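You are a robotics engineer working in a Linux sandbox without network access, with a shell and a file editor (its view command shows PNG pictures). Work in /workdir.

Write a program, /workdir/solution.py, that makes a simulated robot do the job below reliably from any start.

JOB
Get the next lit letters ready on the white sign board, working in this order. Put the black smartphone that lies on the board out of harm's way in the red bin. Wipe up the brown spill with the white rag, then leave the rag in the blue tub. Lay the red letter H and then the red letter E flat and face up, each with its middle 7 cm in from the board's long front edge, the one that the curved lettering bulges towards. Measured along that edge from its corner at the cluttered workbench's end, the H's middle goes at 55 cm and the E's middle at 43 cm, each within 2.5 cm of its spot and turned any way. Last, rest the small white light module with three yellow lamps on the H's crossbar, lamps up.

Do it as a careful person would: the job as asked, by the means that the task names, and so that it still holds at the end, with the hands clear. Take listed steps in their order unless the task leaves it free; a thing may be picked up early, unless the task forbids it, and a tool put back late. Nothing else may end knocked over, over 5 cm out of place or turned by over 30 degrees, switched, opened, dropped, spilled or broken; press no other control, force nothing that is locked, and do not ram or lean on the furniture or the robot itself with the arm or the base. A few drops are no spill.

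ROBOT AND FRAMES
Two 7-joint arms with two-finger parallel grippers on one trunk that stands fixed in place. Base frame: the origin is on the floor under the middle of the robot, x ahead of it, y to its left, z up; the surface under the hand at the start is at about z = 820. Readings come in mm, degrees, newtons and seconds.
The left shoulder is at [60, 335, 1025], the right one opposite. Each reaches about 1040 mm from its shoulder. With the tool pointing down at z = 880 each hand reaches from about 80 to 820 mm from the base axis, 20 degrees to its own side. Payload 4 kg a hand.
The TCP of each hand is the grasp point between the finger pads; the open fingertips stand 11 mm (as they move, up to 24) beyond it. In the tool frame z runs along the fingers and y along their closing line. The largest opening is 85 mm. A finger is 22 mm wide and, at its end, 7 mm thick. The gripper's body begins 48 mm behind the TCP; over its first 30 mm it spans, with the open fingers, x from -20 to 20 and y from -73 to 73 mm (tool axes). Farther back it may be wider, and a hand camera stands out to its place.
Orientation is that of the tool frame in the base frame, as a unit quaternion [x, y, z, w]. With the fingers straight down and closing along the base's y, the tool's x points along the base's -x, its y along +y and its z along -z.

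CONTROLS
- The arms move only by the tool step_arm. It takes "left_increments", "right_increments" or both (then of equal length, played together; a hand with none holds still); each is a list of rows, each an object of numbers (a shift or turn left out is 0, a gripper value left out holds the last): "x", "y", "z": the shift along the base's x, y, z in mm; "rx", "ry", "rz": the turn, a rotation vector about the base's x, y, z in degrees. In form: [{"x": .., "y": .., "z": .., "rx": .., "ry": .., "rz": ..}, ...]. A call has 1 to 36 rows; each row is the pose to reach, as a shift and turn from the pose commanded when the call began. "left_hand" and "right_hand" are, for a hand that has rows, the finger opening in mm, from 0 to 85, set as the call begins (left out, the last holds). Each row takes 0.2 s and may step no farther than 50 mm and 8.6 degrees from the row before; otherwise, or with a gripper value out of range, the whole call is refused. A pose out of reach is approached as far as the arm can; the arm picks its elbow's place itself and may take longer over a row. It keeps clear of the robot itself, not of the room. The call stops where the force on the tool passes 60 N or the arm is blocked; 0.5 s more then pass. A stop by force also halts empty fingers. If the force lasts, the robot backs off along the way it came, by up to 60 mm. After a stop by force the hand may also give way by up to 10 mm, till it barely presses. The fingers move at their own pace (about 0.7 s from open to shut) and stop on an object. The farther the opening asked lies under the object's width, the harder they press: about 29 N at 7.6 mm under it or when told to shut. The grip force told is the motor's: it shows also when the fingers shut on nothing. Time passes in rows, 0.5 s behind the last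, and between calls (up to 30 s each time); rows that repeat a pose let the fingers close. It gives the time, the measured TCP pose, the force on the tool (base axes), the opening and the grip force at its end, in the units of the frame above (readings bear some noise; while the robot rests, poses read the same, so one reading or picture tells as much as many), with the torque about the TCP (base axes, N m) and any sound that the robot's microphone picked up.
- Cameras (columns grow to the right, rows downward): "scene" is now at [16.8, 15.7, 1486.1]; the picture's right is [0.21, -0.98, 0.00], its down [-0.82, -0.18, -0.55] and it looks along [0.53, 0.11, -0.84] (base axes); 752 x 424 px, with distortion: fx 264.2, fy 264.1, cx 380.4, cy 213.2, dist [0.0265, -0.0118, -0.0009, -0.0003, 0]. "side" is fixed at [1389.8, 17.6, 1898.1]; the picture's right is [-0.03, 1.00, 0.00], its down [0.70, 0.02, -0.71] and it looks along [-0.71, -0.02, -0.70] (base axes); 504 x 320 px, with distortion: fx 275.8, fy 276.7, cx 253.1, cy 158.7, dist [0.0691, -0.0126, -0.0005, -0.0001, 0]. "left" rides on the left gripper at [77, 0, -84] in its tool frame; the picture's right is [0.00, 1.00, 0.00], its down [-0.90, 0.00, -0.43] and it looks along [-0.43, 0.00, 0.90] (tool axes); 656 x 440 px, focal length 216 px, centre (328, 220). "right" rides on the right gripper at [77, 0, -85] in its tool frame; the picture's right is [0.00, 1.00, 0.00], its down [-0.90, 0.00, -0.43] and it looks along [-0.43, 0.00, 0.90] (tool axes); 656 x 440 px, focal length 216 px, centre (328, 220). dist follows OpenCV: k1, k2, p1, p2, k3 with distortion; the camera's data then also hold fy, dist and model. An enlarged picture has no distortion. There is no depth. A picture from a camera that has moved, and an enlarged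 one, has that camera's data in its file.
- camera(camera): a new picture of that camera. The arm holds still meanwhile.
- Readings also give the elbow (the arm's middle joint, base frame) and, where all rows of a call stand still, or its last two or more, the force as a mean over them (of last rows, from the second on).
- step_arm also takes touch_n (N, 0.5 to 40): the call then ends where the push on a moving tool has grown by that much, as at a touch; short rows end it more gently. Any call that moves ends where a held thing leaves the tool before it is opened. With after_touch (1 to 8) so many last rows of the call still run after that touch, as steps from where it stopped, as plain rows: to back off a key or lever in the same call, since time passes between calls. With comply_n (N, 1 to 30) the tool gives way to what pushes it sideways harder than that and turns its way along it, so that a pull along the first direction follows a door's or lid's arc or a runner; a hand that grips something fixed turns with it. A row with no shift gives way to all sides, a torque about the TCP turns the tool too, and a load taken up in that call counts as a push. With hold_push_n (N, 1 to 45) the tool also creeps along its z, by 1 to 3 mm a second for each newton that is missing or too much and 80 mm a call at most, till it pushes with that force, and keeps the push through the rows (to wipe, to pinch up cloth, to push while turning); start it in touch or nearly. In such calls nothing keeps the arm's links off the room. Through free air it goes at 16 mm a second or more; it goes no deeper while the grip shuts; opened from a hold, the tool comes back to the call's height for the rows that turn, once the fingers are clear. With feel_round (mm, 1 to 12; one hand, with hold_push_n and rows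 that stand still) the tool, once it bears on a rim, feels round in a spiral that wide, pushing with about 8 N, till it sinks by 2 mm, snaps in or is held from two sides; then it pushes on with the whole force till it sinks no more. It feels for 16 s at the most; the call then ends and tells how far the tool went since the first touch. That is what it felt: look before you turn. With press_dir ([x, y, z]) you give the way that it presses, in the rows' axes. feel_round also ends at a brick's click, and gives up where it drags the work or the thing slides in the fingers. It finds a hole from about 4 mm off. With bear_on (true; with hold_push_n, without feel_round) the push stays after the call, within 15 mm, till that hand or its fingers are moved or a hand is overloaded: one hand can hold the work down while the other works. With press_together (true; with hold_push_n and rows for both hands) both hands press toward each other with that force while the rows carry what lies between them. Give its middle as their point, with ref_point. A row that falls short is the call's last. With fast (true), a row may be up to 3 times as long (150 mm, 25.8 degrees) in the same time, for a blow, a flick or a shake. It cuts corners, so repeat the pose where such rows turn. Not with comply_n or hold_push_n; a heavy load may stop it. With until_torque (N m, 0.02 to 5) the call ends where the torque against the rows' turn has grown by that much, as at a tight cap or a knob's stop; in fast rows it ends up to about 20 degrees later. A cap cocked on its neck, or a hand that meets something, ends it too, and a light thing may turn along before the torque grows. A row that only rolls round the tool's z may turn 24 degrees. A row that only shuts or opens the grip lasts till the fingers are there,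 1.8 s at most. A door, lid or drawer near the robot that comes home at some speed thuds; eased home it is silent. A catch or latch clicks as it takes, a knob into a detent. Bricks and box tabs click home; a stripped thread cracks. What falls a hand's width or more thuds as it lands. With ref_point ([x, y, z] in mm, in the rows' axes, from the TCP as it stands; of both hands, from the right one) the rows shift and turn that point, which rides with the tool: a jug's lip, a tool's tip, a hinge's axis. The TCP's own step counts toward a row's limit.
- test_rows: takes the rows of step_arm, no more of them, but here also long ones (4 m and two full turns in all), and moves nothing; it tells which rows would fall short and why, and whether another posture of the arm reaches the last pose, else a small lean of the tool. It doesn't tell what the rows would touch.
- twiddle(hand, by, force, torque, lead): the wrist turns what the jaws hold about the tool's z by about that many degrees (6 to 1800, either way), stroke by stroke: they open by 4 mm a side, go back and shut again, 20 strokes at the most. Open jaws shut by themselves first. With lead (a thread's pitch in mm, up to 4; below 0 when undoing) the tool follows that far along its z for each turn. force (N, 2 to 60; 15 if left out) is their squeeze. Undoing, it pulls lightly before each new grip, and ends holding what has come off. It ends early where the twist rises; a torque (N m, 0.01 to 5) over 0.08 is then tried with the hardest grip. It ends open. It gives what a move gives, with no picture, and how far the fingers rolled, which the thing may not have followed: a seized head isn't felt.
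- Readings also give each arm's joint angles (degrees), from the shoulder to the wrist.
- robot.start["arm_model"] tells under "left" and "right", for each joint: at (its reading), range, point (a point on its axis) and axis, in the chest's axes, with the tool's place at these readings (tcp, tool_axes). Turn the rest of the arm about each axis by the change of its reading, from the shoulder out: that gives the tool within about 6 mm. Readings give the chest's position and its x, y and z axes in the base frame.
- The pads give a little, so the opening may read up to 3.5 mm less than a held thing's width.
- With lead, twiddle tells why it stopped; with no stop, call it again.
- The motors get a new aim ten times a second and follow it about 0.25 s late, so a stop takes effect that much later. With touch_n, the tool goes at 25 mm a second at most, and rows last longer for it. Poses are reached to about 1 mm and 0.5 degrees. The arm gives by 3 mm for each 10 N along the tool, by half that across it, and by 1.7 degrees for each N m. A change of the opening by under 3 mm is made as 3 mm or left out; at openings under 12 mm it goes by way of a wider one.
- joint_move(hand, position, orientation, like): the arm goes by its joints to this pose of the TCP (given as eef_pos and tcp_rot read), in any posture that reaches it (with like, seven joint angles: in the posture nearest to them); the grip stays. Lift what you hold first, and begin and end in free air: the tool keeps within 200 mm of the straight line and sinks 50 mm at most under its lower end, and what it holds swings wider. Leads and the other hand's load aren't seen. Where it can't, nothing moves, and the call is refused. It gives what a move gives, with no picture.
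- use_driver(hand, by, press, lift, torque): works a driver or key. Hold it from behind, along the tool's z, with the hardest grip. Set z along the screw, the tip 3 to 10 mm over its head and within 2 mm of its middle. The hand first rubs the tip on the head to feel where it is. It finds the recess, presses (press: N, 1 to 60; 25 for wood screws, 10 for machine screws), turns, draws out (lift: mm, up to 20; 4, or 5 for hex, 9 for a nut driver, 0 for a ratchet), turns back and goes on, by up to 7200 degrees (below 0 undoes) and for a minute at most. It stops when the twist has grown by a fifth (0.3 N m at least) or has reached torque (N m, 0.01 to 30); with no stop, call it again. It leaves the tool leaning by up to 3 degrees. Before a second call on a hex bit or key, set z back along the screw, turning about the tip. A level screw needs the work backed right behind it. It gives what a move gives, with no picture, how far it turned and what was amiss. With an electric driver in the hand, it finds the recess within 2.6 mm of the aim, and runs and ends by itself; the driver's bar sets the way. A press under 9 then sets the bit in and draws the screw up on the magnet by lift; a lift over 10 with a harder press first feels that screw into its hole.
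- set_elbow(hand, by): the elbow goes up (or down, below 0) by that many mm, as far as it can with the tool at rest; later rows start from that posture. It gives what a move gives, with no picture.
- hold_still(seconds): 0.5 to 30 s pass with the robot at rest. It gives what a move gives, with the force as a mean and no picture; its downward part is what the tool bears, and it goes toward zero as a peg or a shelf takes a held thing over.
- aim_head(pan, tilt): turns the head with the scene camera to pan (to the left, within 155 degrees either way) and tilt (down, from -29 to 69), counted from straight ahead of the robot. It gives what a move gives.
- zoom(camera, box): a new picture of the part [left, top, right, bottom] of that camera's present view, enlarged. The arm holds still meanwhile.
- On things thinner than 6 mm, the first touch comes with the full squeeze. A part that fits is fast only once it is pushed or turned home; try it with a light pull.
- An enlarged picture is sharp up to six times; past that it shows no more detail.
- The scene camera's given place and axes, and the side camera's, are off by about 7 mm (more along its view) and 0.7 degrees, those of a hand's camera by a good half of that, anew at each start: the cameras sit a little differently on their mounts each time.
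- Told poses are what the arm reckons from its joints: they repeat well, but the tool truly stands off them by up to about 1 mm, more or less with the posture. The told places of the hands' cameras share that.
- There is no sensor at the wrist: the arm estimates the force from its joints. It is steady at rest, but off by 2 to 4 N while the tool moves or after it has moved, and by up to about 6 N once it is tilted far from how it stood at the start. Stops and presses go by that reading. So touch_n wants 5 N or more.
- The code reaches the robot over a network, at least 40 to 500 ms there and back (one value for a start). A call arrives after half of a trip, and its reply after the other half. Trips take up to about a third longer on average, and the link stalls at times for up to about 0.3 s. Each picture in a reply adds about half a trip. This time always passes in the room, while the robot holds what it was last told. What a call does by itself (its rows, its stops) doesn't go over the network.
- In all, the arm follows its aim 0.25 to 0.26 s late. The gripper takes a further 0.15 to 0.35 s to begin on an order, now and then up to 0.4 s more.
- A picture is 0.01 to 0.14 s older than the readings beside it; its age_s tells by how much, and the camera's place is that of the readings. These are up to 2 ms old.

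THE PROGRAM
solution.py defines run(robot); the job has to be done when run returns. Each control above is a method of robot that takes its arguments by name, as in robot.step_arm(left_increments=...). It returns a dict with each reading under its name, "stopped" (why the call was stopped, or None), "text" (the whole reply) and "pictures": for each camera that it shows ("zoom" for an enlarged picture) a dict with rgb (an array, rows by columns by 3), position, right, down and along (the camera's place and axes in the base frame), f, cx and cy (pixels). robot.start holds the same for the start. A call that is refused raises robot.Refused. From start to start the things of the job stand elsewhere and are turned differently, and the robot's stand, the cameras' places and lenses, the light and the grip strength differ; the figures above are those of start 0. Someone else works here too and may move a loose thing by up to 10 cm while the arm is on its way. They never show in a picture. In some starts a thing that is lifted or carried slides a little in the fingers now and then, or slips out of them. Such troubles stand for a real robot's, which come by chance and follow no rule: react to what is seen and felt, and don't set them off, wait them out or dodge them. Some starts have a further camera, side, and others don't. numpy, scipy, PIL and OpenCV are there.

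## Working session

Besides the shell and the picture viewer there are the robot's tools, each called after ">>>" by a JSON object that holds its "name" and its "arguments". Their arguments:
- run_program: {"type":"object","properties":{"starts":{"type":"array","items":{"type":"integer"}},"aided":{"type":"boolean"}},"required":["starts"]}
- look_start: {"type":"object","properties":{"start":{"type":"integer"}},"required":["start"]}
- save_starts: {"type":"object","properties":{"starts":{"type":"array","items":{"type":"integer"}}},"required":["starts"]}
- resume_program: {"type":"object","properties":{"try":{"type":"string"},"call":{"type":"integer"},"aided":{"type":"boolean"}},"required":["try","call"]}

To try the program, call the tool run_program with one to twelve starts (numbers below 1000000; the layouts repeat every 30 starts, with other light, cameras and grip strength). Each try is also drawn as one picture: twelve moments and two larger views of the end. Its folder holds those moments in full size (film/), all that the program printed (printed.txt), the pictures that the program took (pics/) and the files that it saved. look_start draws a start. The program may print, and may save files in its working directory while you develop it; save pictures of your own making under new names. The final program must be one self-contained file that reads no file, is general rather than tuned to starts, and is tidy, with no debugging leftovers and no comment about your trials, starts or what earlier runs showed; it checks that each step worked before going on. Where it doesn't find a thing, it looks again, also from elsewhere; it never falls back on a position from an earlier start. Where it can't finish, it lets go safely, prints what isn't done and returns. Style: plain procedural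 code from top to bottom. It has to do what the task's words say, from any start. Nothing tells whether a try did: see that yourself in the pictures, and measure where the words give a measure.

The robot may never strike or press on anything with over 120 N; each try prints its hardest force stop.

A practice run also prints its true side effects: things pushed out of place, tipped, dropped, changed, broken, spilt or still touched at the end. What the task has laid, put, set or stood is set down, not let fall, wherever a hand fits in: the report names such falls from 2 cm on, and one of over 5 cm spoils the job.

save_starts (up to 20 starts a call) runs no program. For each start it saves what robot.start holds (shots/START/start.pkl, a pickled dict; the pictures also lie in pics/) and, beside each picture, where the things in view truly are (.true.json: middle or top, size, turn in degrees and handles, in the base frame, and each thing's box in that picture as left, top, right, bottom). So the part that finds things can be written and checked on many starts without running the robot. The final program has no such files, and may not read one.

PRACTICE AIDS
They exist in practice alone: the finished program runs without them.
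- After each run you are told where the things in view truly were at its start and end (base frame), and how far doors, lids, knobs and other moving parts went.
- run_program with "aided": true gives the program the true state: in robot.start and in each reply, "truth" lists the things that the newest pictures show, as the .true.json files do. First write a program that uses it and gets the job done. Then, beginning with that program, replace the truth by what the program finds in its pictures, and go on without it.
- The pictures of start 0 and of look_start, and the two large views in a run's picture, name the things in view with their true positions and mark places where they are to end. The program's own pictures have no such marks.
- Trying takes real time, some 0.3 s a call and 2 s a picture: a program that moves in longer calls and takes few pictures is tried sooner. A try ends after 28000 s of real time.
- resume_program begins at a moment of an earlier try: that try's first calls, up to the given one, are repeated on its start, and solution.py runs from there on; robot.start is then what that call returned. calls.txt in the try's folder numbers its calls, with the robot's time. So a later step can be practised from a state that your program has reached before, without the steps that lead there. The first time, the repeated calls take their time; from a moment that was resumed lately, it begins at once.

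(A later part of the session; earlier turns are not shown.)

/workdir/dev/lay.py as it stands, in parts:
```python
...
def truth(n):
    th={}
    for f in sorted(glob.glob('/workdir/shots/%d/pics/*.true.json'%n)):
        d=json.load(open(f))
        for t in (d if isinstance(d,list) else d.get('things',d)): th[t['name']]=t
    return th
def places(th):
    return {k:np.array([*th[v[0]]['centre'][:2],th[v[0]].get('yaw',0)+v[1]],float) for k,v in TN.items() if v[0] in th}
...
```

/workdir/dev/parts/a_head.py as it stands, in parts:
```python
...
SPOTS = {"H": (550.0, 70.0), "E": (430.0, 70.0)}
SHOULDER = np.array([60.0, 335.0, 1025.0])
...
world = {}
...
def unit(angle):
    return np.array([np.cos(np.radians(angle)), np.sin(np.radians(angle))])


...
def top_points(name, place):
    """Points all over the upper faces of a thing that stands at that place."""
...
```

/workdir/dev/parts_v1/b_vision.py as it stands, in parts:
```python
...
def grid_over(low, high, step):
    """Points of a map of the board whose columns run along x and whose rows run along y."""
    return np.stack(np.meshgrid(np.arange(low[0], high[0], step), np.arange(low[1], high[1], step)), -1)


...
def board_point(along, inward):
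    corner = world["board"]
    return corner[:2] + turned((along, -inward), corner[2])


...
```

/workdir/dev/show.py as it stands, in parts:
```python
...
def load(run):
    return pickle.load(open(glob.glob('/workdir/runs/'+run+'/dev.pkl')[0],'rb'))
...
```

```bash
cd /workdir/dev; cat parts/c_arm.py parts/d_plan.py
```

```text
# ---------------------------------------------------------------- moving the arm

def check_hold():
    """Notice that the thing in the hand is gone; it then lies about under the hand."""
    if world["held"] and world["now"]["left_opening"] < world["held"][1].width - 5.5:
        (name, grip), world["held"] = world["held"], None
        world["at"][name] = tool_pose()[[0, 1, 3]] - (0, 0, grip.yaw)
        raise RuntimeError(f"the {name} is no longer in the fingers")


def send(robot, poses, **options):
    """Play tool poses as rows, in as few calls as the limits allow; gives whether a touch ended them."""
    while poses:
        base, rows = tool_pose(), []
        for pose in poses[:36]:
            turn = (attitude(pose) * attitude(base).inv()).as_rotvec(degrees=True)
            if np.linalg.norm(turn) > 165:
                break
            rows.append(dict(zip(("x", "y", "z", "rx", "ry", "rz"), map(float, [*(pose[:3] - base[:3]), *turn]))))
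        poses = poses[len(rows):]
        now = world["now"] = robot.step_arm(left_increments=rows, **options)
        if "left the tool" in (now["stopped"] or ""):
            world["now"] = robot.hold_still(seconds=1)
        check_hold()
        if "as much as was asked" in (now["stopped"] or ""):
            return True
        if now["stopped"] or "out of reach" in now["text"]:
            raise RuntimeError(f"the arm fell short ({now['stopped'] or 'out of reach'})")
    return False


def way_between(start, end, step):
    """Poses on the way round the shoulder, close enough for rows; the wrist takes the turn that does not wind it up."""
    ends = np.array([[apart(pose, SHOULDER), bearing(pose), pose[2], wrap(pose[3] - bearing(pose)), *pose[4:]]
                     for pose in (start, end)])
    change = ends[1] - ends[0]
    length = np.linalg.norm([change[0], np.radians(change[1]) * ends[:, 0].max(), change[2]])
    count = int(max(length / step, np.linalg.norm([change[1] + change[3], *change[4:]]) / 7.5)) + 1
    while True:
        poses = [leaning(np.array([*(SHOULDER[:2] + radius * unit(angle)), z, angle + twist, pitch, roll]))[0]
                 for radius, angle, z, twist, pitch, roll in np.linspace(*ends, count + 1)[1:]]
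        turns = [(attitude(a) * attitude(b).inv()).magnitude() for a, b in zip([start] + poses, poses)]
        if np.degrees(max(turns)) < 8 or count > 100:
            return poses
        count += 1 + count // 4


def travel(robot, *goals, step=35.0, **options):
    """Go through these poses; gives whether a touch ended the move."""
    poses = [tool_pose()]
    for goal in goals:
        poses += way_between(poses[-1], leaning(goal)[0], step)
    return send(robot, poses[1:], **options)


def go(robot, goal, **options):
    """Go to a pose: up as far as the hand and its load need to pass over everything, across, and down."""
    here, goal = tool_pose(), leaning(goal)[0]
    boxes, points = present_boxes(), obstacles(*(world["held"] or ())[:1])
    if "left_hand" in options:
        boxes = np.vstack([boxes, hand_boxes(options["left_hand"])])
    if world["held"]:
        boxes[0, 0, 2] = -130
    lowest = max(here[2], goal[2])
    for height in np.arange(lowest, max(lowest, 1060) + 1, 8):
        ends = [leaning(raised(pose, height - pose[2]))[0] for pose in (here, goal)]
        if all(gap(pose, boxes, points) > CLEARANCE for pose in way_between(*ends, 20)):
            break
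    rise = [raised(here, 4), ends[0]] if height > here[2] + 4 else []
    travel(robot, *rise, *ends[1:] * int(height > goal[2] + 4), goal, **options)


def set_fingers(robot, opening):
    world["now"] = robot.step_arm(left_increments=[{}], left_hand=float(opening))


def feel_down(robot, *goals):
    """Go down slowly through these poses, and a little farther, till the hand or its load touches something."""
    if not travel(robot, *goals, raised(goals[-1], -15), step=4.5, touch_n=7):
        raise RuntimeError("the hand touched nothing on its way down")


def get_ready(robot):
    """Put the right hand aside and bring the left one, elbow up, to the first view."""
    shift = np.array(RIGHT_HAND_ASIDE, float) - world["now"]["right_eef_pos"]
    shares = np.linspace(0, 1, int(np.linalg.norm(shift) / 45) + 2)[1:]
    world["now"] = robot.step_arm(right_increments=[dict(zip("xyz", map(float, shift * share))) for share in shares])
    view = np.array(SURVEY[0], float)
    elbow_up = np.array([-bearing(view), 10, 0, 85, 0, 85, bearing(view) - view[3]])
    world["now"] = robot.joint_move(hand="left", position=view[:3].tolist(),
                                    orientation=attitude(view).as_quat().tolist(), like=elbow_up.tolist())
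    return apart(tool_pose(), view) < 20


# ---------------------------------------------------------------- looking

def take_picture(robot):
    picture = robot.camera(camera="left")["pictures"]["left"]
    return prepare(picture, unhidden(picture, tool_pose(), present_boxes()[:-2]))


def view_of(xy, height, turn=0.0):
    """A pose from which the camera, that high above the board, sees the point in the free part of its picture."""
    for pitch in range(0, 45, 5):
        pose = np.array([xy[0], xy[1], BOARD_Z, bearing(xy) + turn, pitch, 0.0])
        pose[:3] -= attitude(pose).apply([77 + height / 9 if world["held"] else 55, 0, height / unit(pitch)[0] - 84])
        if leaning(pose)[1] == 0:
            return pose
    return np.array([*(xy[:2] - 30 * unit(bearing(xy) + turn)), BOARD_Z + height - 84, bearing(xy) + turn, 0, 0])


def survey(robot):
    """Pictures of the whole board, each time from somewhat other places."""
    offset = (-1) ** world["surveys"] * min(world["surveys"], 2) * np.array([12, 20, 8, 15, 0, 0.0])
    world["surveys"] += 1
    pictures = []
    for view in SURVEY:
        go(robot, view + offset, **open_hand())
        pictures.append(take_picture(robot))
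    return pictures


def level_of(name, place):
    """How high above the board a thing lies at that place: the module may rest on a letter."""
    letters = [top_points(letter, world["at"][letter]) for letter in SPOTS if letter in world["at"]]
    return height_of("H") if name == "module" and letters and room_from(place, np.vstack(letters)) < 5 else 0


def lowered(picture, level):
    """The picture as if the board lay that much higher."""
    return dict(picture, position=picture["position"] - np.array([0, 0, level]))


def note(name, pictures, within=150.0):
    """Find a thing near its last known place (anywhere, if it has none) and note where it is; gives whether it is seen."""
    place = find(name, pictures, world["at"].get(name), within)
    if place is None:
        return False
    nearest = min(pictures, key=lambda picture: apart(picture["position"], place))
    if name == "phone" and not header_ahead(nearest, place):
        place[2] += 180
    if level_of(name, place):
        place = fit_place(name, views_of(name, [lowered(nearest, level_of(name, place))], place, 0.5), place)
    world["at"][name] = place
    return True


def has_moved(name, picture):
    """Whether this picture, which may show only a part of a thing, tells that it is not where it was last seen."""
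    known = world["at"][name]
    views = views_of(name, [lowered(picture, level_of(name, known))], known, 0.08)
    place = fit_place(name, views, known)
    before, after = merit_at(name, views, known), merit_at(name, views, place)
    print("  moved?", name, np.round(place - known, 1), round(before, 2), round(after, 2))  #DEV
    shifted = apart(place, known) > SHAPES[name]["leeway"] and after > before + 0.08
    return bool(views) and (shifted or after < 0.7 * SHAPES[name]["least"])


def locate(robot, name):
    """Look for a thing where it was last, then from higher up and other sides, then all over; gives the last picture."""
    for rise, turn in ((0, 0), (80, 60), (80, -60), (0, 0)):
        go(robot, view_of(world["at"][name], 190 + 1.5 * height_of(name) + rise, turn), **open_hand())
        picture = take_picture(robot)
        if note(name, [picture], 150 + rise):
            return picture
        if turn < 0 and not note(name, survey(robot), 900):
            break
    raise RuntimeError(f"the {name} is nowhere to be seen")


def open_hand():
    return {} if world["held"] else dict(left_hand=85.0)


def look_round(robot):
    """Find the board, the things of the job, the spill and the clutter; gives whether all are found."""
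    pictures = survey(robot)
    calibrated = calibrate(pictures)
    world["board"] = find_board(pictures)
    print("calibrated", calibrated, np.round(world["mount"], 1), world["board"])  #DEV
    if not calibrated or world["board"] is None:
        return False
    for name in SHAPES:
        note(name, pictures)
    world["spill"] = find_spill(pictures)
    if world["spill"] is None or len(world["at"]) < len(SHAPES):
        return False
    world["clutter"] = find_clutter(pictures)
    return True


# ---------------------------------------------------------------- planning

def twist_cost(pose):
    """The wrist likes to keep the camera on the far side of the hand."""
    twist = abs(wrap(pose[3] - bearing(pose)))
    return twist / 100 + max(twist - 100, 0) / 8 if twist < 150 else np.inf


def best_grip(name, places, pitch_wanted=0.0):
    """The surest grip that the arm can reach, with room for the hand, at each of these places; or None."""
    level, low = level_of(name, places[0]), SHAPES[name]["hover"][-1]
    points = obstacles(name, *(SPOTS if level else ()))
    pitches = range(-10, 46, 5) if name == "bin" else range(-20, 21, 2)
    best, least = None, np.inf
    for grip in GRIPS[name]:
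        for flip in (0, 180):
            for pitch in sorted(pitches, key=lambda pitch: abs(pitch - pitch_wanted)):
                option = grip._replace(yaw=grip.yaw + flip, pitch=pitch)
                poses = [grip_pose(place, option, level) for place in places]
                cost = grip.drawback + 0.4 * abs(pitch - pitch_wanted) + twist_cost(poses[0])
                cost += 3 * world["missed"].count((name, grip.x, grip.y, grip.width))
                if cost >= least or any(leaning(raised(pose, rise))[1] for pose in poses for rise in (-6, 12)):
                    continue
                room = min(min(gap(pose, hand_boxes(grip.opening), points),
                               gap(raised(pose, low), hand_boxes(85), points)) for pose in poses)
                cost += 2 * max(7 - room, 0)
                if room > 1.5 and cost < least:
                    best, least = option, cost
    return best


def best_resting_place(xy, yaws, level):
    """The place at that point, with one of these yaws, at which the held thing is best set down."""
    name, grip = world["held"]
    boxes = np.vstack([load_box(name, grip), hand_boxes(grip.opening)])
    points = obstacles(name, *(SPOTS if level else ()))
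    options = []
    for yaw in yaws:
        place = np.array([xy[0], xy[1], yaw])
        pose, lean = leaning(grip_pose(place, grip, level), -tip(grip.width))
        options.append((lean + twist_cost(pose) + 2 * max(12 - gap(pose, boxes, points), 0), yaw))
    return np.array([xy[0], xy[1], min(options)[1]])


def way_into_bin(place, grip):
    """Poses from above a bin at that place down to its floor, with room for the phone and the camera; or None."""
    walls = top_points("bin", place)
    walls = walls[walls[:, 2] > BOARD_Z + 20]
    boxes = np.vstack([load_box("phone", grip), hand_boxes(grip.width)[-2:]])
    boxes[0, 0, 2] = -130
    options = []
    for turn in (0, 180):
        for shift in range(-32, 33, 8):
            inside = np.array([*(place[:2] + shift * unit(place[2])), place[2] + turn - grip.yaw])
            way, leans = zip(*[leaning(grip_pose(inside, grip, level), 55) for level in (155, 120, 85, 45, 4)])
            if max(leans) <= 17 and leans[-1] <= 10:
                room = min(gap(pose, boxes, walls) for pose in way[1:])
                cost = leans[0] / 2 + leans[-1] + twist_cost(way[-1]) + max(20 - room, 0) / 2
                options.append((cost if room > 8 else np.inf, len(options), way))
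    cost, _, way = min(options, default=(np.inf, 0, None))
    return way if cost < np.inf else None


def nearer_bin_place():
    """A place to which the bin can be moved over free board, and where the hand can reach down into it."""
    home = world["at"]["bin"]
    others = np.vstack([obstacles("bin")[:, :2], world["spill"]])
    footprint = top_points("bin", home)[:, :2]
    least = min(room_from(others, footprint).min() - 1, 15)
    for distance in range(30, 300, 15):
        for angle in sorted(range(-75, 76, 15), key=abs):
            shift = -distance * unit(bearing(home) + angle)
            place = home + (*shift, 0)
            swept = np.vstack([footprint[::3] + share * shift for share in np.linspace(0, 1, 2 + distance // 100)])
            farther = place + (*(15 * unit(bearing(place))), 0)
            if room_from(others, swept).min() > least and way_into_bin(farther, GRIPS["phone"][0]):
                return place
    raise RuntimeError("there is no room for the bin within reach")


def roomiest_pose(stops, z, points):
    """An upright pose at the middle of these stops, turned so that the hand keeps clear of the points at all of them."""
    middle, boxes = np.mean(stops, axis=0), hand_boxes(50)[2:]
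    options = []
    for yaw in bearing(middle) + np.arange(-120, 121, 15):
        room = min(gap(np.array([*xy, z, yaw, 0, 0]), boxes, points) for xy in stops)
        options.append((twist_cost([*middle, z, yaw]) + max(25 - room, 0), yaw))
    return leaning(np.array([*middle, z, min(options)[1], 0, 0]), -tip(0))[0]


def wiping_poses(points, crosswise):
    """Poses that lead the rag over these points lane by lane, bent away from whatever stands near."""
    lines = [np.linspace(low - 18, high + 18, int((high - low + 36) / 18) + 2)
             for low, high in zip(points.min(0), points.max(0))]
    lanes = np.stack(np.meshgrid(*lines), -1)
    lanes = lanes.swapaxes(0, 1).copy() if crosswise else lanes
    lanes[1::2] = lanes[1::2, ::-1]
    stops, others = lanes.reshape(-1, 2), obstacles("rag")
    stops = stops[room_from(stops, points) < 26]
    middle = roomiest_pose(stops, BOARD_Z + 29, others)
    boxes = np.vstack([hand_boxes(7), [[(-28, -28, -100), (28, 28, 30)]]])
    poses = []
    for stop in stops:
        trials = [np.array([*xy, *middle[2:]]) for xy in np.linspace(stop, world["spill"].mean(0), 15)]
        poses.append(max(trials, key=lambda pose: min(gap(pose, boxes, others), 8)))
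    return poses


def free_spot(name):
    """The nearest point in easy reach at which a thing is out of the way of the others, the spill and the spots."""
    points = grid_over((100, -100), (700, 900), 15.0).reshape(-1, 2)
    spots = np.array([board_point(*spot) for spot in SPOTS.values()])
    size = np.abs(top_points(name, np.zeros(3))[:, :2]).max()
    room = np.min([room_from(points, obstacles(name)) - 35, room_from(points, world["spill"]) - 100,
                   room_from(points, spots) - 90], axis=0) - size
    radius = np.linalg.norm(points - SHOULDER[:2], axis=1)
    cost = np.linalg.norm(points - world["at"][name][:2], axis=1) + 20 * np.maximum(-room, 0)
    return points[np.argmin(np.where(within_board(points, size + 20) & (radius > 230) & (radius < 620), cost, np.inf))]
```

```bash
cd /workdir/dev; cat parts/e_job.py; cat tail.py
```

```text
# ---------------------------------------------------------------- picking up and setting down

def come_over(robot, name, pitch_wanted):
    """Come down over a thing, looking at it on the way, till it stays where it was last seen; gives the grip."""
    high, low = SHAPES[name]["hover"]
    for _ in range(8):
        if best_grip(name, [world["at"][name]], pitch_wanted) is None:
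            locate(robot, name)
        place = world["at"][name]
        grip = best_grip(name, [place], pitch_wanted)
        if grip is None:
            break
        go(robot, raised(grip_pose(place, grip), high), left_hand=85.0)
        if not note(name, [take_picture(robot)]):
            locate(robot, name)
        elif apart(world["at"][name], place) < 2 * SHAPES[name]["leeway"]:
            grip = best_grip(name, [world["at"][name]], pitch_wanted) or grip
            go(robot, raised(grip_pose(world["at"][name], grip), low + level_of(name, place)))
            if not has_moved(name, take_picture(robot)):
                return grip
    raise RuntimeError(f"the hand finds no way to the {name}")


def lower_fingers(robot, name, grip):
    """Bring the open fingers down on both sides of a thing, so far that their tips will just clear what it lies on."""
    level = level_of(name, world["at"][name])
    pose = grip_pose(world["at"][name], grip, level)
    travel(robot, raised(pose, SHAPES[name]["hover"][1] - 1), left_hand=float(grip.opening))
    if level:
        travel(robot, raised(pose, world["felt"]), step=4.5, touch_n=7)
        return
    lengthening = (tip(grip.width) - tip(grip.opening)) * unit(grip.pitch)[0]
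    feel_down(robot, raised(pose, -lengthening))
    felt = tool_pose()[2] + lengthening - pose[2]
    print(name, tuple(grip), "level", round(felt, 1))  #DEV
    if name == "rag":
        return
    if felt > 4:
        raise RuntimeError(f"a finger came down on the {name} or on something beside it")
    world["felt"] = felt
    travel(robot, raised(pose, felt + 0.4))


def pick_up(robot, name, pitch_wanted=0.0):
    """Take a thing between the fingertips; the rag is pinched up. A grip that misses is less liked the next time."""
    grip = come_over(robot, name, pitch_wanted)
    world["missed"].append((name, grip.x, grip.y, grip.width))
    lower_fingers(robot, name, grip)
    if name == "rag":
        send(robot, [tool_pose()] * 10, left_hand=0.0, hold_push_n=5)
    elif has_moved(name, take_picture(robot)):
        raise RuntimeError(f"the {name} has been moved")
    else:
        set_fingers(robot, 0)
    print("  opening", world["now"]["left_opening"])  #DEV
    if not -5.5 < world["now"]["left_opening"] - grip.width < (25 if name == "rag" else 3.5):
        raise RuntimeError(f"the fingers missed the {name}")
    world["held"] = (name, grip)
    world["missed"].pop()


def release(robot, opening):
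    world["held"] = None
    set_fingers(robot, opening)


def set_down(robot, place, level=0.0):
    """Carry the held thing to that place, lower it till it rests there and let it go."""
    name, grip = world["held"]
    pose = leaning(grip_pose(place, grip, level), -tip(grip.width))[0]
    go(robot, raised(pose, 60 if name == "rag" else CLEARANCE + 8))
    feel_down(robot, raised(pose, -level))
    print(name, "set down", round(tool_pose()[2] - pose[2], 1), np.round(pose))  #DEV
    release(robot, grip.opening if name == "rag" else min(grip.opening, grip.width + 14))
    world["at"][name] = place
    travel(robot, raised(tool_pose(), 40), step=8)


def let_go(robot):
    """Free the hand and lift it clear: what it holds goes back to where it was taken from."""
    for _ in range(3):
        try:
            if world["held"]:
                travel(robot, raised(tool_pose(), 30), step=10)
                set_down(robot, world["at"][world["held"][0]])
            set_fingers(robot, min(world["now"]["left_opening"] + 20, 85))
            travel(robot, raised(tool_pose(), max(BOARD_Z + 170 - tool_pose()[2], 0)), step=15)
            return
        except (RuntimeError, robot.Refused) as trouble:
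            print(f"Trouble while letting go: {trouble}.")


def move_aside(robot, name):
    pick_up(robot, name)
    set_down(robot, best_resting_place(free_spot(name), range(0, 360, 15), 0))
    locate(robot, name)


def make_room(robot, points, names):
    """Move those of the named things aside that lie close to these points of the board."""
    for name in names:
        if distance_to(name, points) < ELBOW_ROOM + 100:
            locate(robot, name)
        if distance_to(name, points) < ELBOW_ROOM:
            move_aside(robot, name)


# ---------------------------------------------------------------- the phone

def carry_bin(robot, goal):
    """Pinch a side wall of the bin and carry it to that place, just clear of the strips stuck on the board."""
    grip = best_grip("bin", [world["at"]["bin"], goal])
    if grip is None:
        raise RuntimeError("the hand finds no way to the bin")
    start, end = grip_pose(world["at"]["bin"], grip), grip_pose(goal, grip)
    print("bin", grip, np.round(start), np.round(goal))  #DEV
    go(robot, raised(start, 50), left_hand=float(grip.opening))
    if has_moved("bin", take_picture(robot)):
        raise RuntimeError("the bin has been moved")
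    if travel(robot, start, step=4.5, touch_n=7):
        raise RuntimeError("a finger came down on the rim of the bin")
    set_fingers(robot, 0)
    print("  opening", world["now"]["left_opening"])  #DEV
    if not 1 < world["now"]["left_opening"] < 9:
        raise RuntimeError("the fingers missed the wall of the bin")
    world.setdefault("bin home", world["at"]["bin"])
    travel(robot, raised(start, 12), raised(start, 15), raised(end, 15), step=12)
    travel(robot, raised(end, -2), step=3, touch_n=7)
    set_fingers(robot, grip.opening)
    world["at"]["bin"] = goal
    travel(robot, raised(tool_pose(), 50), step=10)
    locate(robot, "bin")


def phone_in_bin(robot):
    """Look into the bin: whether a good part of its floor is covered."""
    picture = locate(robot, "bin")
    place = world["at"]["bin"]
    floor = turned(grid_over((-100, -60), (100, 60), 3.0), place[2]) + place[:2]
    red, valid = top_view(picture, ("red", "valid"), floor, 12)
    print("  floor covered", round((valid - red).mean(), 2))  #DEV
    return (valid - red).mean() > 0.1


def release_in_bin(robot):
    """Let the phone go and narrow the hand above it: fully open, its knuckles would wedge between the bin's walls."""
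    barely_open = world["now"]["left_opening"] + 3.2
    release(robot, barely_open)
    travel(robot, raised(tool_pose(), 13), step=3)
    for _ in range(3):
        set_fingers(robot, 66)
        print("  narrowed", world["now"]["left_opening"])  #DEV
        if world["now"]["left_opening"] < 69:
            return
        set_fingers(robot, barely_open + 1)
        travel(robot, raised(tool_pose(), 3))
    raise RuntimeError("the phone does not leave the fingers")


def stow_phone(robot):
    """Lay the phone on the floor of the bin, which is first brought nearer if the hand cannot reach into it."""
    if phone_in_bin(robot):
        return True
    if way_into_bin(world["at"]["bin"], GRIPS["phone"][0]) is None:
        carry_bin(robot, nearer_bin_place())
    pick_up(robot, "phone")
    way = way_into_bin(world["at"]["bin"], world["held"][1])
    if way is None:
        raise RuntimeError("the bin is out of reach")
    go(robot, way[0])
    if has_moved("bin", take_picture(robot)):
        raise RuntimeError("the bin has been moved")
    travel(robot, *way[1:3], step=20)
    feel_down(robot, *way[3:])
    print("in bin", np.round(tool_pose() - way[-1], 1), np.round(way[-1]))  #DEV
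    way_out = [pose for pose in way[::-1] if pose[2] > tool_pose()[2] + 20] + [raised(way[0], 12)]
    if tool_pose()[2] > way[-1][2] + 18:
        travel(robot, *way_out, step=8)
        raise RuntimeError("the phone caught on the bin")
    release_in_bin(robot)
    world["at"]["phone"] = way[-1][[0, 1, 3]]
    travel(robot, *way_out, step=8)
    return phone_in_bin(robot)


def return_bin(robot):
    """Put the bin back where it stood, if it was brought nearer."""
    home = world.get("bin home")
    if home is None:
        return True
    locate(robot, "bin")
    carry_bin(robot, home)
    world["at"]["phone"] = place = world["at"]["bin"]
    return apart(place, home) < 25 and abs(wrap(place[2] - home[2])) < 15


# ---------------------------------------------------------------- the spill

def wipe(robot, points, crosswise):
    """One pass of the held rag over these points of the board."""
    poses = wiping_poses(points, crosswise)
    go(robot, raised(poses[0], 60))
    feel_down(robot, poses[0])
    travel(robot, *[raised(pose, tool_pose()[2] - pose[2]) for pose in poses], step=25, hold_push_n=5)
    travel(robot, raised(tool_pose(), 75), step=15)


def stains(robot, grid):
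    """Look at the board round the spill: a map of its brownish tint, with 0 where things hide it."""
    go(robot, view_of(world["spill"].mean(0), 330))
    picture = take_picture(robot)
    tint, brown = top_view(picture, ("tint", "brown"), grid)
    outlines = [outline for name, place in world["at"].items() if name != "rag"
                for outline in shadows(looks_of(name), place, camera_of(picture)[0])]
    hidden = cv2.dilate(draw(outlines, grid[0, 0], apart(grid[0, 0], grid[0, 1]), tint.shape), np.ones((11, 11)))
    return np.maximum(tint, 0.12 * brown) * (1 - hidden)


def wipe_spill(robot):
    """Wipe over the spill, and then over what pictures still show of it, till the board is clean."""
    if not world["held"]:
        make_room(robot, world["spill"], ("module", "H", "E"))
        pick_up(robot, "rag")
    grid = grid_over(world["spill"].mean(0) - 120, world["spill"].mean(0) + 120, 2.0)
    if "stain" not in world:
        clean = np.maximum(stains(robot, grid), 0) * (room_from(grid, world["spill"]) > 12)
        world.update({"clean board": cv2.dilate(clean.astype(np.float32), np.ones((3, 3))), "stain": world["spill"]})
    for count in range(4):
        before = len(world["stain"])
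        wipe(robot, world["stain"], count % 2)
        tint = cv2.blur(stains(robot, grid), (3, 3)) - world["clean board"]
        limit = max(0.02, 5 * np.median(np.abs(tint - np.median(tint))))
        world["stain"] = grid[cv2.morphologyEx((tint > limit).astype(np.uint8), cv2.MORPH_OPEN, np.ones((2, 2))) > 0]
        print("  left", [4 * int((tint > t).sum()) for t in (0.01, 0.02, 0.03, 0.06)], round(float(limit), 3), len(world["stain"]) * 4, world["now"]["clock"])  #DEV
        if len(world["stain"]) < 10 or (0.8 * before < len(world["stain"]) < 100 and tint.max() < 0.06):
            return True
    return False


def rag_in_tub(robot):
    """Look into the tub: whether something white lies in it."""
    picture = locate(robot, "tub")
    middle = world["at"]["tub"][:2]
    floor = grid_over(middle - 48, middle + 48, 3.0)
    light = top_view(picture, ("light",), floor, 15)[0][np.linalg.norm(floor - middle, axis=2) < 48]
    print("  tub covered", round((light > 0.4).mean(), 2))  #DEV
    return (light > 0.4).mean() > 0.15


def stow_rag(robot):
    """Lower the rag into the tub and let it go there."""
    if not world["held"]:
        if rag_in_tub(robot):
            return True
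        pick_up(robot, "rag")
    locate(robot, "tub")
    pose = roomiest_pose([world["at"]["tub"][:2]], BOARD_Z + 48, obstacles("rag", "tub"))
    go(robot, raised(pose, 85))
    if has_moved("tub", take_picture(robot)):
        return False
    travel(robot, pose, step=4.5, touch_n=7)
    print("in tub", np.round(tool_pose() - pose, 1))  #DEV
    release(robot, 50)
    world["at"]["rag"] = world["at"]["tub"]
    travel(robot, raised(pose, 70), step=10)
    return rag_in_tub(robot)


# ---------------------------------------------------------------- the letters and the module

def off_spot(name):
    """How far a letter was from its spot when it was last seen."""
    return apart(world["at"][name], board_point(*SPOTS[name]))


def lay_letter(robot, name, tolerance=10.0):
    """Lay a letter on its spot, unless it is seen to be there."""
    spot = board_point(*SPOTS[name])
    locate(robot, name)
    if off_spot(name) > tolerance:
        strays = [other for other in SPOTS if other != name and off_spot(other) > 20]
        make_room(robot, spot[None], strays + ["module"] * (not level_of("module", world["at"]["module"])))
        pick_up(robot, name, leaning(np.array([*spot, BOARD_Z + 18, bearing(spot), 0, 0]))[0][4])
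        set_down(robot, best_resting_place(spot, range(0, 360, 10), 0))
        locate(robot, name)
    return off_spot(name) <= tolerance


def module_on_crossbar(robot):
    """Look at the module: whether it lies in the middle of the H, with its lamps showing."""
    picture = locate(robot, "module")
    return note("H", [picture]) and apart(world["at"]["module"], world["at"]["H"]) < 7


def rest_module(robot):
    """Set the module lengthwise on the H's crossbar, and see that both letters are still on their spots."""
    if not all(lay_letter(robot, name, 18) for name in SPOTS):
        return False
    if not module_on_crossbar(robot):
        if best_grip("module", [world["at"]["module"]]) is None:
            move_aside(robot, min(SPOTS, key=lambda name: distance_to(name, world["at"]["module"][None])))
            return False
        pick_up(robot, "module")
        letter, level = world["at"]["H"], height_of("H")
        place = best_resting_place(letter, letter[2] + np.array([90, 270]), level)
        go(robot, raised(grip_pose(place, world["held"][1], level), CLEARANCE + 8))
        if has_moved("H", take_picture(robot)):
            raise RuntimeError("the H has been moved")
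        set_down(robot, place, level)
    locate(robot, "E")
    return module_on_crossbar(robot) and max(map(off_spot, SPOTS)) <= 18


# ---------------------------------------------------------------- the job

STEPS = [("get the arms ready", get_ready), ("find the things", look_round),
         ("put the phone in the bin", stow_phone), ("put the bin back", return_bin),
         ("wipe up the spill", wipe_spill), ("leave the rag in the tub", stow_rag),
         ("lay the H", partial(lay_letter, name="H")), ("lay the E", partial(lay_letter, name="E")),
         ("rest the module on the H", rest_module)]


def attempt(robot, step):
    """Try a step till it is seen to be done, a few times at the most."""
    for _ in range(6):
        try:
            if step(robot):
                return True
        except (RuntimeError, robot.Refused) as trouble:
            print(f"Trouble: {trouble}.")
            let_go(robot)
    return False


def run(robot):
    world.clear()
    world.update(now=robot.start, mount=np.zeros(6), at={}, clutter=np.zeros((0, 3)),
                 held=None, missed=[], felt=0.0, surveys=0)
    to_do = list(STEPS)
    while to_do and attempt(robot, to_do[0][1]):
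        to_do.pop(0)
    let_go(robot)
    print("Not done: " + "; ".join(words for words, _ in to_do) + "." if to_do else "The job is done.")
# ---- development tail
import pickle, time, traceback
TN={'phone':('black smartphone',90,180),'tub':('blue plastic tub',0,1),'bin':('parts bin',-90,360),'H':('red letter h',90,180),'E':('red letter e',90,360),'module':('light module',0,180),'rag':('white rag',0,1)}
import builtins
LOG=[]
def print(*a): LOG.append(' '.join(map(str,a))); (a and str(a[0]).startswith(('Trouble','Not','The job','Trace'))) and builtins.print(*a)
DEV=dict(shots=[],truth={},skip=(),step='',quiet=False)
_run,_note,_attempt=run,note,attempt
def take_picture(robot):
    r=robot.camera(camera="left"); picture=r["pictures"]["left"]
    for t in r.get("truth") or []: DEV['truth'][t['name']]=t
    DEV['shots'].append(dict(picture,pose=tool_pose(),opening=world["now"]["left_opening"],boxes=present_boxes(),truth=r.get("truth"),tag=DEV['step'],held=world['held'] and world['held'][0],mount=world['mount'].copy(),at=dict(world['at'])))
    return prepare(picture, unhidden(picture, tool_pose(), present_boxes()[:-2]))
def note(name,pictures,*a,**k):
    old=world['at'].get(name); ok=_note(name,pictures,*a,**k); e=''
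    if ok and TN[name][0] in DEV['truth']:
        t=DEV['truth'][TN[name][0]]; pl=world['at'][name]; d=pl[:2]-t['centre'][:2]
        e='err %.1f %.1f %.1f'%(d[0],d[1],wrap(pl[2]-t.get('yaw',0)-TN[name][1],TN[name][2]))
    print('  #%d'%(len(DEV['shots'])-1),name,np.round(world['at'][name]).astype(int) if ok else 'UNSEEN','moved %.0f'%apart(old,world['at'][name]) if ok and old is not None else '',[m for m in world['merits'] if not isinstance(m,list)],e)
    return ok
def attempt(robot,step):
    words=[w for w,s in STEPS if s is step]; words=words[0] if words else getattr(step,'__name__','?')
    if any(k in words for k in DEV['skip']): return True
    DEV['step']=words; print('==',words,'t=%.0f'%world['now']['clock'])
    return _attempt(robot,step)
def run(robot):
    DEV['shots'].clear(); DEV['truth'].clear(); DEV['step']='survey'
    try: _run(robot)
    except Exception: print(traceback.format_exc())
    finish()
def finish():
    pickle.dump(dict(shots=DEV['shots'],world={k:v for k,v in world.items() if k in('at','mount','board','spill','clutter')}),open('dev.pkl','wb'))
    print('end t=%.0f'%world['now']['clock']); open('log.txt','w').write('\n'.join(LOG)+'\n'); LOG.clear()
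```

```bash
cd /workdir/dev; cat exp1.py; echo ------; cat exp2.py; echo -----; cat tp.py; echo ----; cat ed.py; cat mkresume.py; cat res.py; ls /workdir/runs | tail -50
```

```text
def trial(robot):
    pick_up(robot,"phone")
    grip=world["held"][1]; E_=world["at"]["E"]
    place=best_resting_place(E_,E_[2]+np.array([0,180]),10)
    set_pose=leaning(grip_pose(place,grip,10),-tip(grip.width))[0]
    go(robot,raised(set_pose,20)); feel_down(robot,set_pose); release(robot,85); world["at"]["phone"]=place
    feel_down(robot,raised(set_pose,-14)); z=tool_pose()[2]; travel(robot,raised(tool_pose(),5.5)); set_fingers(robot,0)
    builtins.print("deep",round(z-set_pose[2],1),world["now"]["left_opening"],np.round(set_pose))
    world["held"]=("phone",grip); base=raised(tool_pose(),25); last=None; t0=world["now"]["clock"]
    for i in range(36):
        try: travel(robot,base+(40*(i%2),0,0,0,0,0),step=8)
        except RuntimeError as e: builtins.print("lost at %.0f"%(world["now"]["clock"]-t0),e); return True
        r=robot.camera(camera="left"); t=[t for t in r["truth"] if t["name"]=="black smartphone"]
        if t:
            p=tool_pose(); loc=attitude(p).inv().apply(np.array(t[0]["centre"])-p[:3]); cur=np.array([*loc,wrap(t[0]["yaw"]-p[3],180)])
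            if last is None or np.abs(cur-last).max()>1.8: builtins.print("%.0f"%(world["now"]["clock"]-t0),np.round(cur,1),world["now"]["left_opening"]); last=cur
    builtins.print("kept",round(world["now"]["clock"]-t0)); return True
STEPS[2:]=[("trial",trial)]
------
def trial(robot):
    world["at"]["E"]=world["at"]["E"]
    pick_up(robot,"E"); spot=np.array([330,720.]) if world["at"]["H"][1]<560 else np.array([330,world["at"]["H"][1]-330.])
    spot=free_spot("phone"); spot=min([p for p in grid_over((250,50),(600,900),20.).reshape(-1,2) if 260<apart(p,SHOULDER)<560 and within_board(p,130)],key=lambda p:-room_from(p,obstacles("E","phone")))
    set_down(robot,best_resting_place(spot,range(0,360,15),0)); locate(robot,"E")
    home=world["at"]["phone"].copy(); out=[]
    def depth():
        r=robot.camera(camera="left"); t=[t for t in r["truth"] if t["name"]=="black smartphone"]
        p=tool_pose(); return round(float(attitude(p).inv().apply(np.array(t[0]["centre"])-p[:3])[2])) if t else None
    for i in range(8):
        kind="s"; t0=world["now"]["clock"]
        try:
            kind="p"; pick_up(robot,"phone"); t0=world["now"]["clock"]; kind="s"
            grip=world["held"][1]; E_=world["at"]["E"]
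            place=best_resting_place(E_,E_[2]+np.array([0,180]),10)
            set_pose=leaning(grip_pose(place,grip,10),-tip(grip.width))[0]
            go(robot,raised(set_pose,25)); feel_down(robot,set_pose); out.append("s%.0f:%s"%(world["now"]["clock"]-t0,depth())); release(robot,85); world["at"]["phone"]=place
            kind="p"; feel_down(robot,raised(set_pose,-14)); travel(robot,raised(tool_pose(),5)); set_fingers(robot,0)
            world["held"]=("phone",grip); t0=world["now"]["clock"]; kind="d"
            back=leaning(grip_pose(home,grip),-15)[0]
            go(robot,raised(back,60)); feel_down(robot,back); out.append("d%.0f:%s"%(world["now"]["clock"]-t0,depth())); release(robot,85); world["at"]["phone"]=home
            travel(robot,raised(tool_pose(),40))
        except RuntimeError as e:
            out.append("%s-LOST%.0f"%(kind,world["now"]["clock"]-t0) if "no longer" in str(e) else str(e)); let_go(robot)
            try: locate(robot,"phone")
            except RuntimeError: break
    builtins.print(" ".join(out)); return True
STEPS[2:]=[("trial",trial)]
-----
import sys,time,pickle,glob
from lay import *
exec(''.join(open(f).read() for f in sorted(glob.glob('/workdir/dev/parts/[a-e]_*.py'))))
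M=pickle.load(open('maps.pkl','rb')); M={n%30:v for n,v in M.items()}
for n in range(30):
    th=truth(n); c=np.array(th['sign board']['top'][:2])
    pouch=grid_over(c+(221,60),c+(411,260),4.).reshape(-1,2)
    world.update(at=places(th),held=None,missed=[],level={},board=np.array([*(c+(-410,-610)),90]),clutter=np.c_[pouch,np.full(len(pouch),835)],spill=M[n]['spill'] if n in M else np.array([c+(-120,170)]))
    t=time.time(); out=[]
    for k in ('phone','rag','H','E','module'):
        spot=board_point(*SPOTS.get(k,(550,70))); pw=leaning(np.array([*spot, BOARD_Z + 18, bearing(spot), 0, 0]))[0][4] if k in 'HE' else 0
        g=best_grip(k,[world['at'][k]],pw); s='%s:NONE'%k
        if g:
            s='%s:w%d/p%d'%(k[0],g.width,g.pitch)
            if k in('H','E','module'):
                world['held']=(k,g); pl=best_resting_place(spot,range(0,360,10) if k in 'HE' else world['at']['H'][2]+np.array([90,270]),10*(k=='module')); world['at'][k]=pl
                s+='/l%.0f'%leaning(grip_pose(pl,g,10*(k=='module')),-tip(g.width))[1]
        out.append(s)
    world['at']=places(th); b=world['at']['bin']; w=way_into_bin(b,GRIPS['phone'][0])
    if w is None:
        p=nearer_bin_place()
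        if p is None: out.append('BIN NONE')
        else:
            g=best_grip('bin',[b,p]); world['at']['bin']=p; w=way_into_bin(p,GRIPS['phone'][0])
            out.append('drag %d %s phone %s'%(apart(p,b),g and (g.x,g.y,g.pitch),best_grip('phone',[world['at']['phone']]) is not None))
    if w: out.append('r%d lean %s %s'%(apart(b,SHOULDER),np.round(w[0][4:]),np.round(w[-1][4:])))
    print(n,' '.join(out),'%.1fs'%(time.time()-t))
----
def sub(f,a,b):
    f='/workdir/dev/parts/'+f
    s=open(f).read(); assert s.count(a)==1,(f,a,s.count(a)); open(f,'w').write(s.replace(a,b))
def between(f,a,b,new):
    f='/workdir/dev/parts/'+f
    s=open(f).read(); i=s.index(a); j=s.index(b,i) if b else len(s); open(f,'w').write(s[:i]+new+s[j:])
A,V,C,P,E='a_head.py','b_vision.py','c_arm.py','d_plan.py','e_job.py'
import sys,pickle,glob,numpy as np
# mkresume.py run shot body : a dev program that restores the world as it was at that picture
D=pickle.load(open(glob.glob('/workdir/runs/'+sys.argv[1]+'/dev.pkl')[0],'rb')); w=D['world']; at=D['shots'][int(sys.argv[2])]['at']
r=lambda a:'np.array(%s)'%np.round(a,2).tolist()
print("def run(robot):\n    world.update(now=robot.start,mount=%s,board=%s,spill=%s,clutter=%s,held=None,missed=[],felt=0.0,surveys=1,at={%s})"%(r(w['mount']),r(w['board']),r(w['spill']),r(w['clutter'][::7]),','.join('%r:%s'%(k,r(v)) for k,v in at.items())))
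print("    try:\n"+'\n'.join('        '+l for l in sys.argv[3].split('\n'))+"\n    except Exception: print(traceback.format_exc())\n    finish()")
from show import *
ims=[]
for a in sys.argv[1:]:
    run,idx=a.split(':'); D=load(run); mid=D['world']['spill'].mean(0); g=grid_over(mid-110,mid+110,1.2)
    I=[int(i) for i in idx.split(',')] if idx else [i for i,p in enumerate(D['shots']) if p['held']=='rag' and 'tub' not in p['tag']]
    a,b=[],[]
    for i in (I+[None]*8)[:8]:
        if i is None: a.append(np.zeros((*g.shape[:2],3))); b.append(a[-1]); continue
        q=pic(D,i); a.append(np.dstack([top_view(dict(q,c=q['rgb'][...,k].astype(np.float32)),('c',),g)[0] for k in range(3)]))
        t,br=top_view(q,('tint','brown'),g); b.append(cv2.applyColorMap(np.clip(np.maximum(t,.12*br)*4000+40,0,255).astype(np.uint8),cv2.COLORMAP_INFERNO)[...,::-1])
    ims+=a+b
sheet(ims,8,'m1.png')
012_start242
012_start244
012_start247
012_start250
012_start252
012_start255
012_start256
012_start257
012_start260
012_start262
012_start269
013_start300
014_start304
014_start322
015_start322
016_start322
017_start322
018_start334
018_start352
019_start334
020_start367
020_start368
020_start370
020_start375
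021_start367
022_start369
022_start376
022_start377
022_start381
022_start382
022_start397
023_start382
024_start365
024_start378
024_start381
024_start382
024_start389
025_start382
026_start394
026_start400
026_start427
027_start365
027_start381
027_start394
027_start400
028_start365
028_start369
028_start394
028_start400
028_start427
```

```bash
cd /workdir/dev; cat lay.py; cat mc.py; cat show.py; ls /workdir /workdir/shots | head -60
```

```text
import json,glob,numpy as np
TN={'phone':('black smartphone',90,180),'tub':('blue plastic tub',0,1),'bin':('parts bin',-90,360),'H':('red letter h',90,180),'E':('red letter e',90,360),'module':('light module',0,180),'rag':('white rag',0,1)}
def truth(n):
    th={}
    for f in sorted(glob.glob('/workdir/shots/%d/pics/*.true.json'%n)):
        d=json.load(open(f))
        for t in (d if isinstance(d,list) else d.get('things',d)): th[t['name']]=t
    return th
def places(th):
    return {k:np.array([*th[v[0]]['centre'][:2],th[v[0]].get('yaw',0)+v[1]],float) for k,v in TN.items() if v[0] in th}
if __name__=='__main__':
    S=np.array([60,335.])
    for k in TN:
        r=[(round(float(np.linalg.norm(places(truth(n))[k][:2]-S))),n) for n in range(30) if k in places(truth(n))]
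        print(k,len(r),sorted(r)[:3],sorted(r)[-3:])
import sys,time,pickle,glob
from lay import *
exec(''.join(open(f).read() for f in sorted(glob.glob('/workdir/dev/parts/[a-e]_*.py'))))
rng=np.random.default_rng(1); tot={}
names=sys.argv[1].split(','); N=int(sys.argv[2])
for n in range(30):
    th=truth(n); c=np.array(th['sign board']['top'][:2])
    pouch=grid_over(c+(221,60),c+(411,260),4.).reshape(-1,2)
    sp=grid_over(c+(-145,140),c+(-93,196),4.).reshape(-1,2)
    world.update(at=places(th),held=None,missed=[],board=np.array([*(c+(-410,-610)),90]),clutter=np.c_[pouch,np.full(len(pouch),835)],spill=sp)
    for k in names:
        home=places(th)[k]; bad=[]
        for i in range(N):
            world['at']=places(th)
            if k in('H','E','module','rag','tub'): world['at'].pop('phone')
            for _ in range(200):
                p=home+(*(rng.uniform(10,100)*unit(rng.uniform(0,360))),rng.uniform(-10,10)); tp=top_points(k,p)
                if room_from(tp,obstacles(k)).min()>8 and within_board(tp[:,:2],0).all(): break
            else: p=home
            world['at'][k]=p
            if k=='bin':
                try:
                    ok=way_into_bin(p,GRIPS['phone'][0]) is not None
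                    if not ok:
                        g=nearer_bin_place(); ok=best_grip('bin',[p,g]) is not None; world['at']['bin']=g
                    ok=ok and best_grip('phone',[world['at']['phone']]) is not None
                except RuntimeError: ok=False
            else: ok=best_grip(k,[p]) is not None
            t=tot.setdefault(k,[0,0,0]); t[0]+=1
            if not ok:
                far=apart(p,SHOULDER)>(900 if k=='bin' else 705); t[1 if far else 2]+=1; bad.append(int(apart(p,SHOULDER)))
        if bad: print(n,k,bad)
print(tot)
from tv import *
def load(run):
    return pickle.load(open(glob.glob('/workdir/runs/'+run+'/dev.pkl')[0],'rb'))
def pic(D,i):
    p=D['shots'][i]; world['mount']=D['world']['mount']; return prep(p)
if __name__=='__main__':
    ims=[];L=[]
    for a in sys.argv[1:]:
        run,idx=a.split(':'); D=load(run)
        for i in idx.split(','):
            q=pic(D,int(i)); im=q['rgb'].copy(); e=cv2.morphologyEx(q['valid'],cv2.MORPH_GRADIENT,np.ones((2,2)))>0; im[e]=(0,255,0); ims.append(im[:340]); L.append(run[-3:]+' #'+i)
    sheet(ims,2 if len(ims)<=4 else 3,'m1.png',w=None if len(ims)<=4 else 480,labels=L)
/workdir:
dev
pics
runs
shots
solution.py
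start0

/workdir/shots:
0
1
10
11
12
13
14
15
16
17
18
19
2
20
21
22
23
24
25
26
27
28
29
3
4
5
6
7
8
9
```

```bash
cd /workdir/dev; cat > plotlay.py <<'EOF'
import sys,time,pickle,glob
from lay import *
exec(''.join(open(f).read() for f in sorted(glob.glob('/workdir/dev/parts/[a-e]_*.py'))))
M=pickle.load(open('maps.pkl','rb')); M={n%30:v for n,v in M.items()}
def setup(n):
    th=truth(n); c=np.array(th['sign board']['top'][:2])
    pouch=grid_over(c+(221,60),c+(411,260),4.).reshape(-1,2)
    sp=grid_over(c+(-145,140),c+(-93,196),4.).reshape(-1,2)
    world.update(at=places(th),held=None,missed=[],board=np.array([*(c+(-410,-610)),90]),clutter=np.c_[pouch,np.full(len(pouch),835)],spill=M[n]['spill'] if n in M else sp)
COL=dict(phone=(0,0,0),tub=(0,0,255),bin=(200,0,0),H=(255,0,0),E=(255,0,160),module=(200,200,0),rag=(150,150,150))
def plot(label,extra=()):
    im=np.full((260,300,3),255,np.uint8)
    def px(p): p=np.asarray(p)[...,:2]; return np.c_[(1050-p[:,1])/4.5,(1150-p[:,0])/4.5].astype(int)
    def put(p,c):
        q=px(p); q=q[(q>=0).all(1)&(q[:,0]<300)&(q[:,1]<260)]; im[q[:,1],q[:,0]]=c
    put(SHOULDER[:2]+690*np.array([unit(a) for a in np.arange(-90,90,.5)]),(0,180,0))
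    put(np.array([board_point(a,0) for a in range(0,1400,4)]),(90,90,90))
    put(world['spill'],(150,90,20)); put(world['clutter'],(120,200,220))
    for s in SPOTS.values(): cv2.circle(im,tuple(map(int,px(board_point(*s)[None])[0])),3,(0,160,0),1)
    for k,v in world['at'].items(): put(top_points(k,v),COL[k])
    for p,c in extra: put(p,c)
    cv2.putText(im,label,(3,12),0,.45,(0,0,0),1); im[-1]=0; im[:,-1]=0
    return im
def save(ims,cols=6,f='m1.png'):
    while len(ims)%cols: ims.append(np.zeros_like(ims[0]))
    cv2.imwrite(f,np.vstack([np.hstack(ims[i:i+cols]) for i in range(0,len(ims),cols)])[...,::-1])
if __name__=='__main__':
    ims=[]
    for n in range(30): setup(n); ims.append(plot(str(n)))
    save(ims)
EOF
python3 plotlay.py
```

```text
(no output)
```

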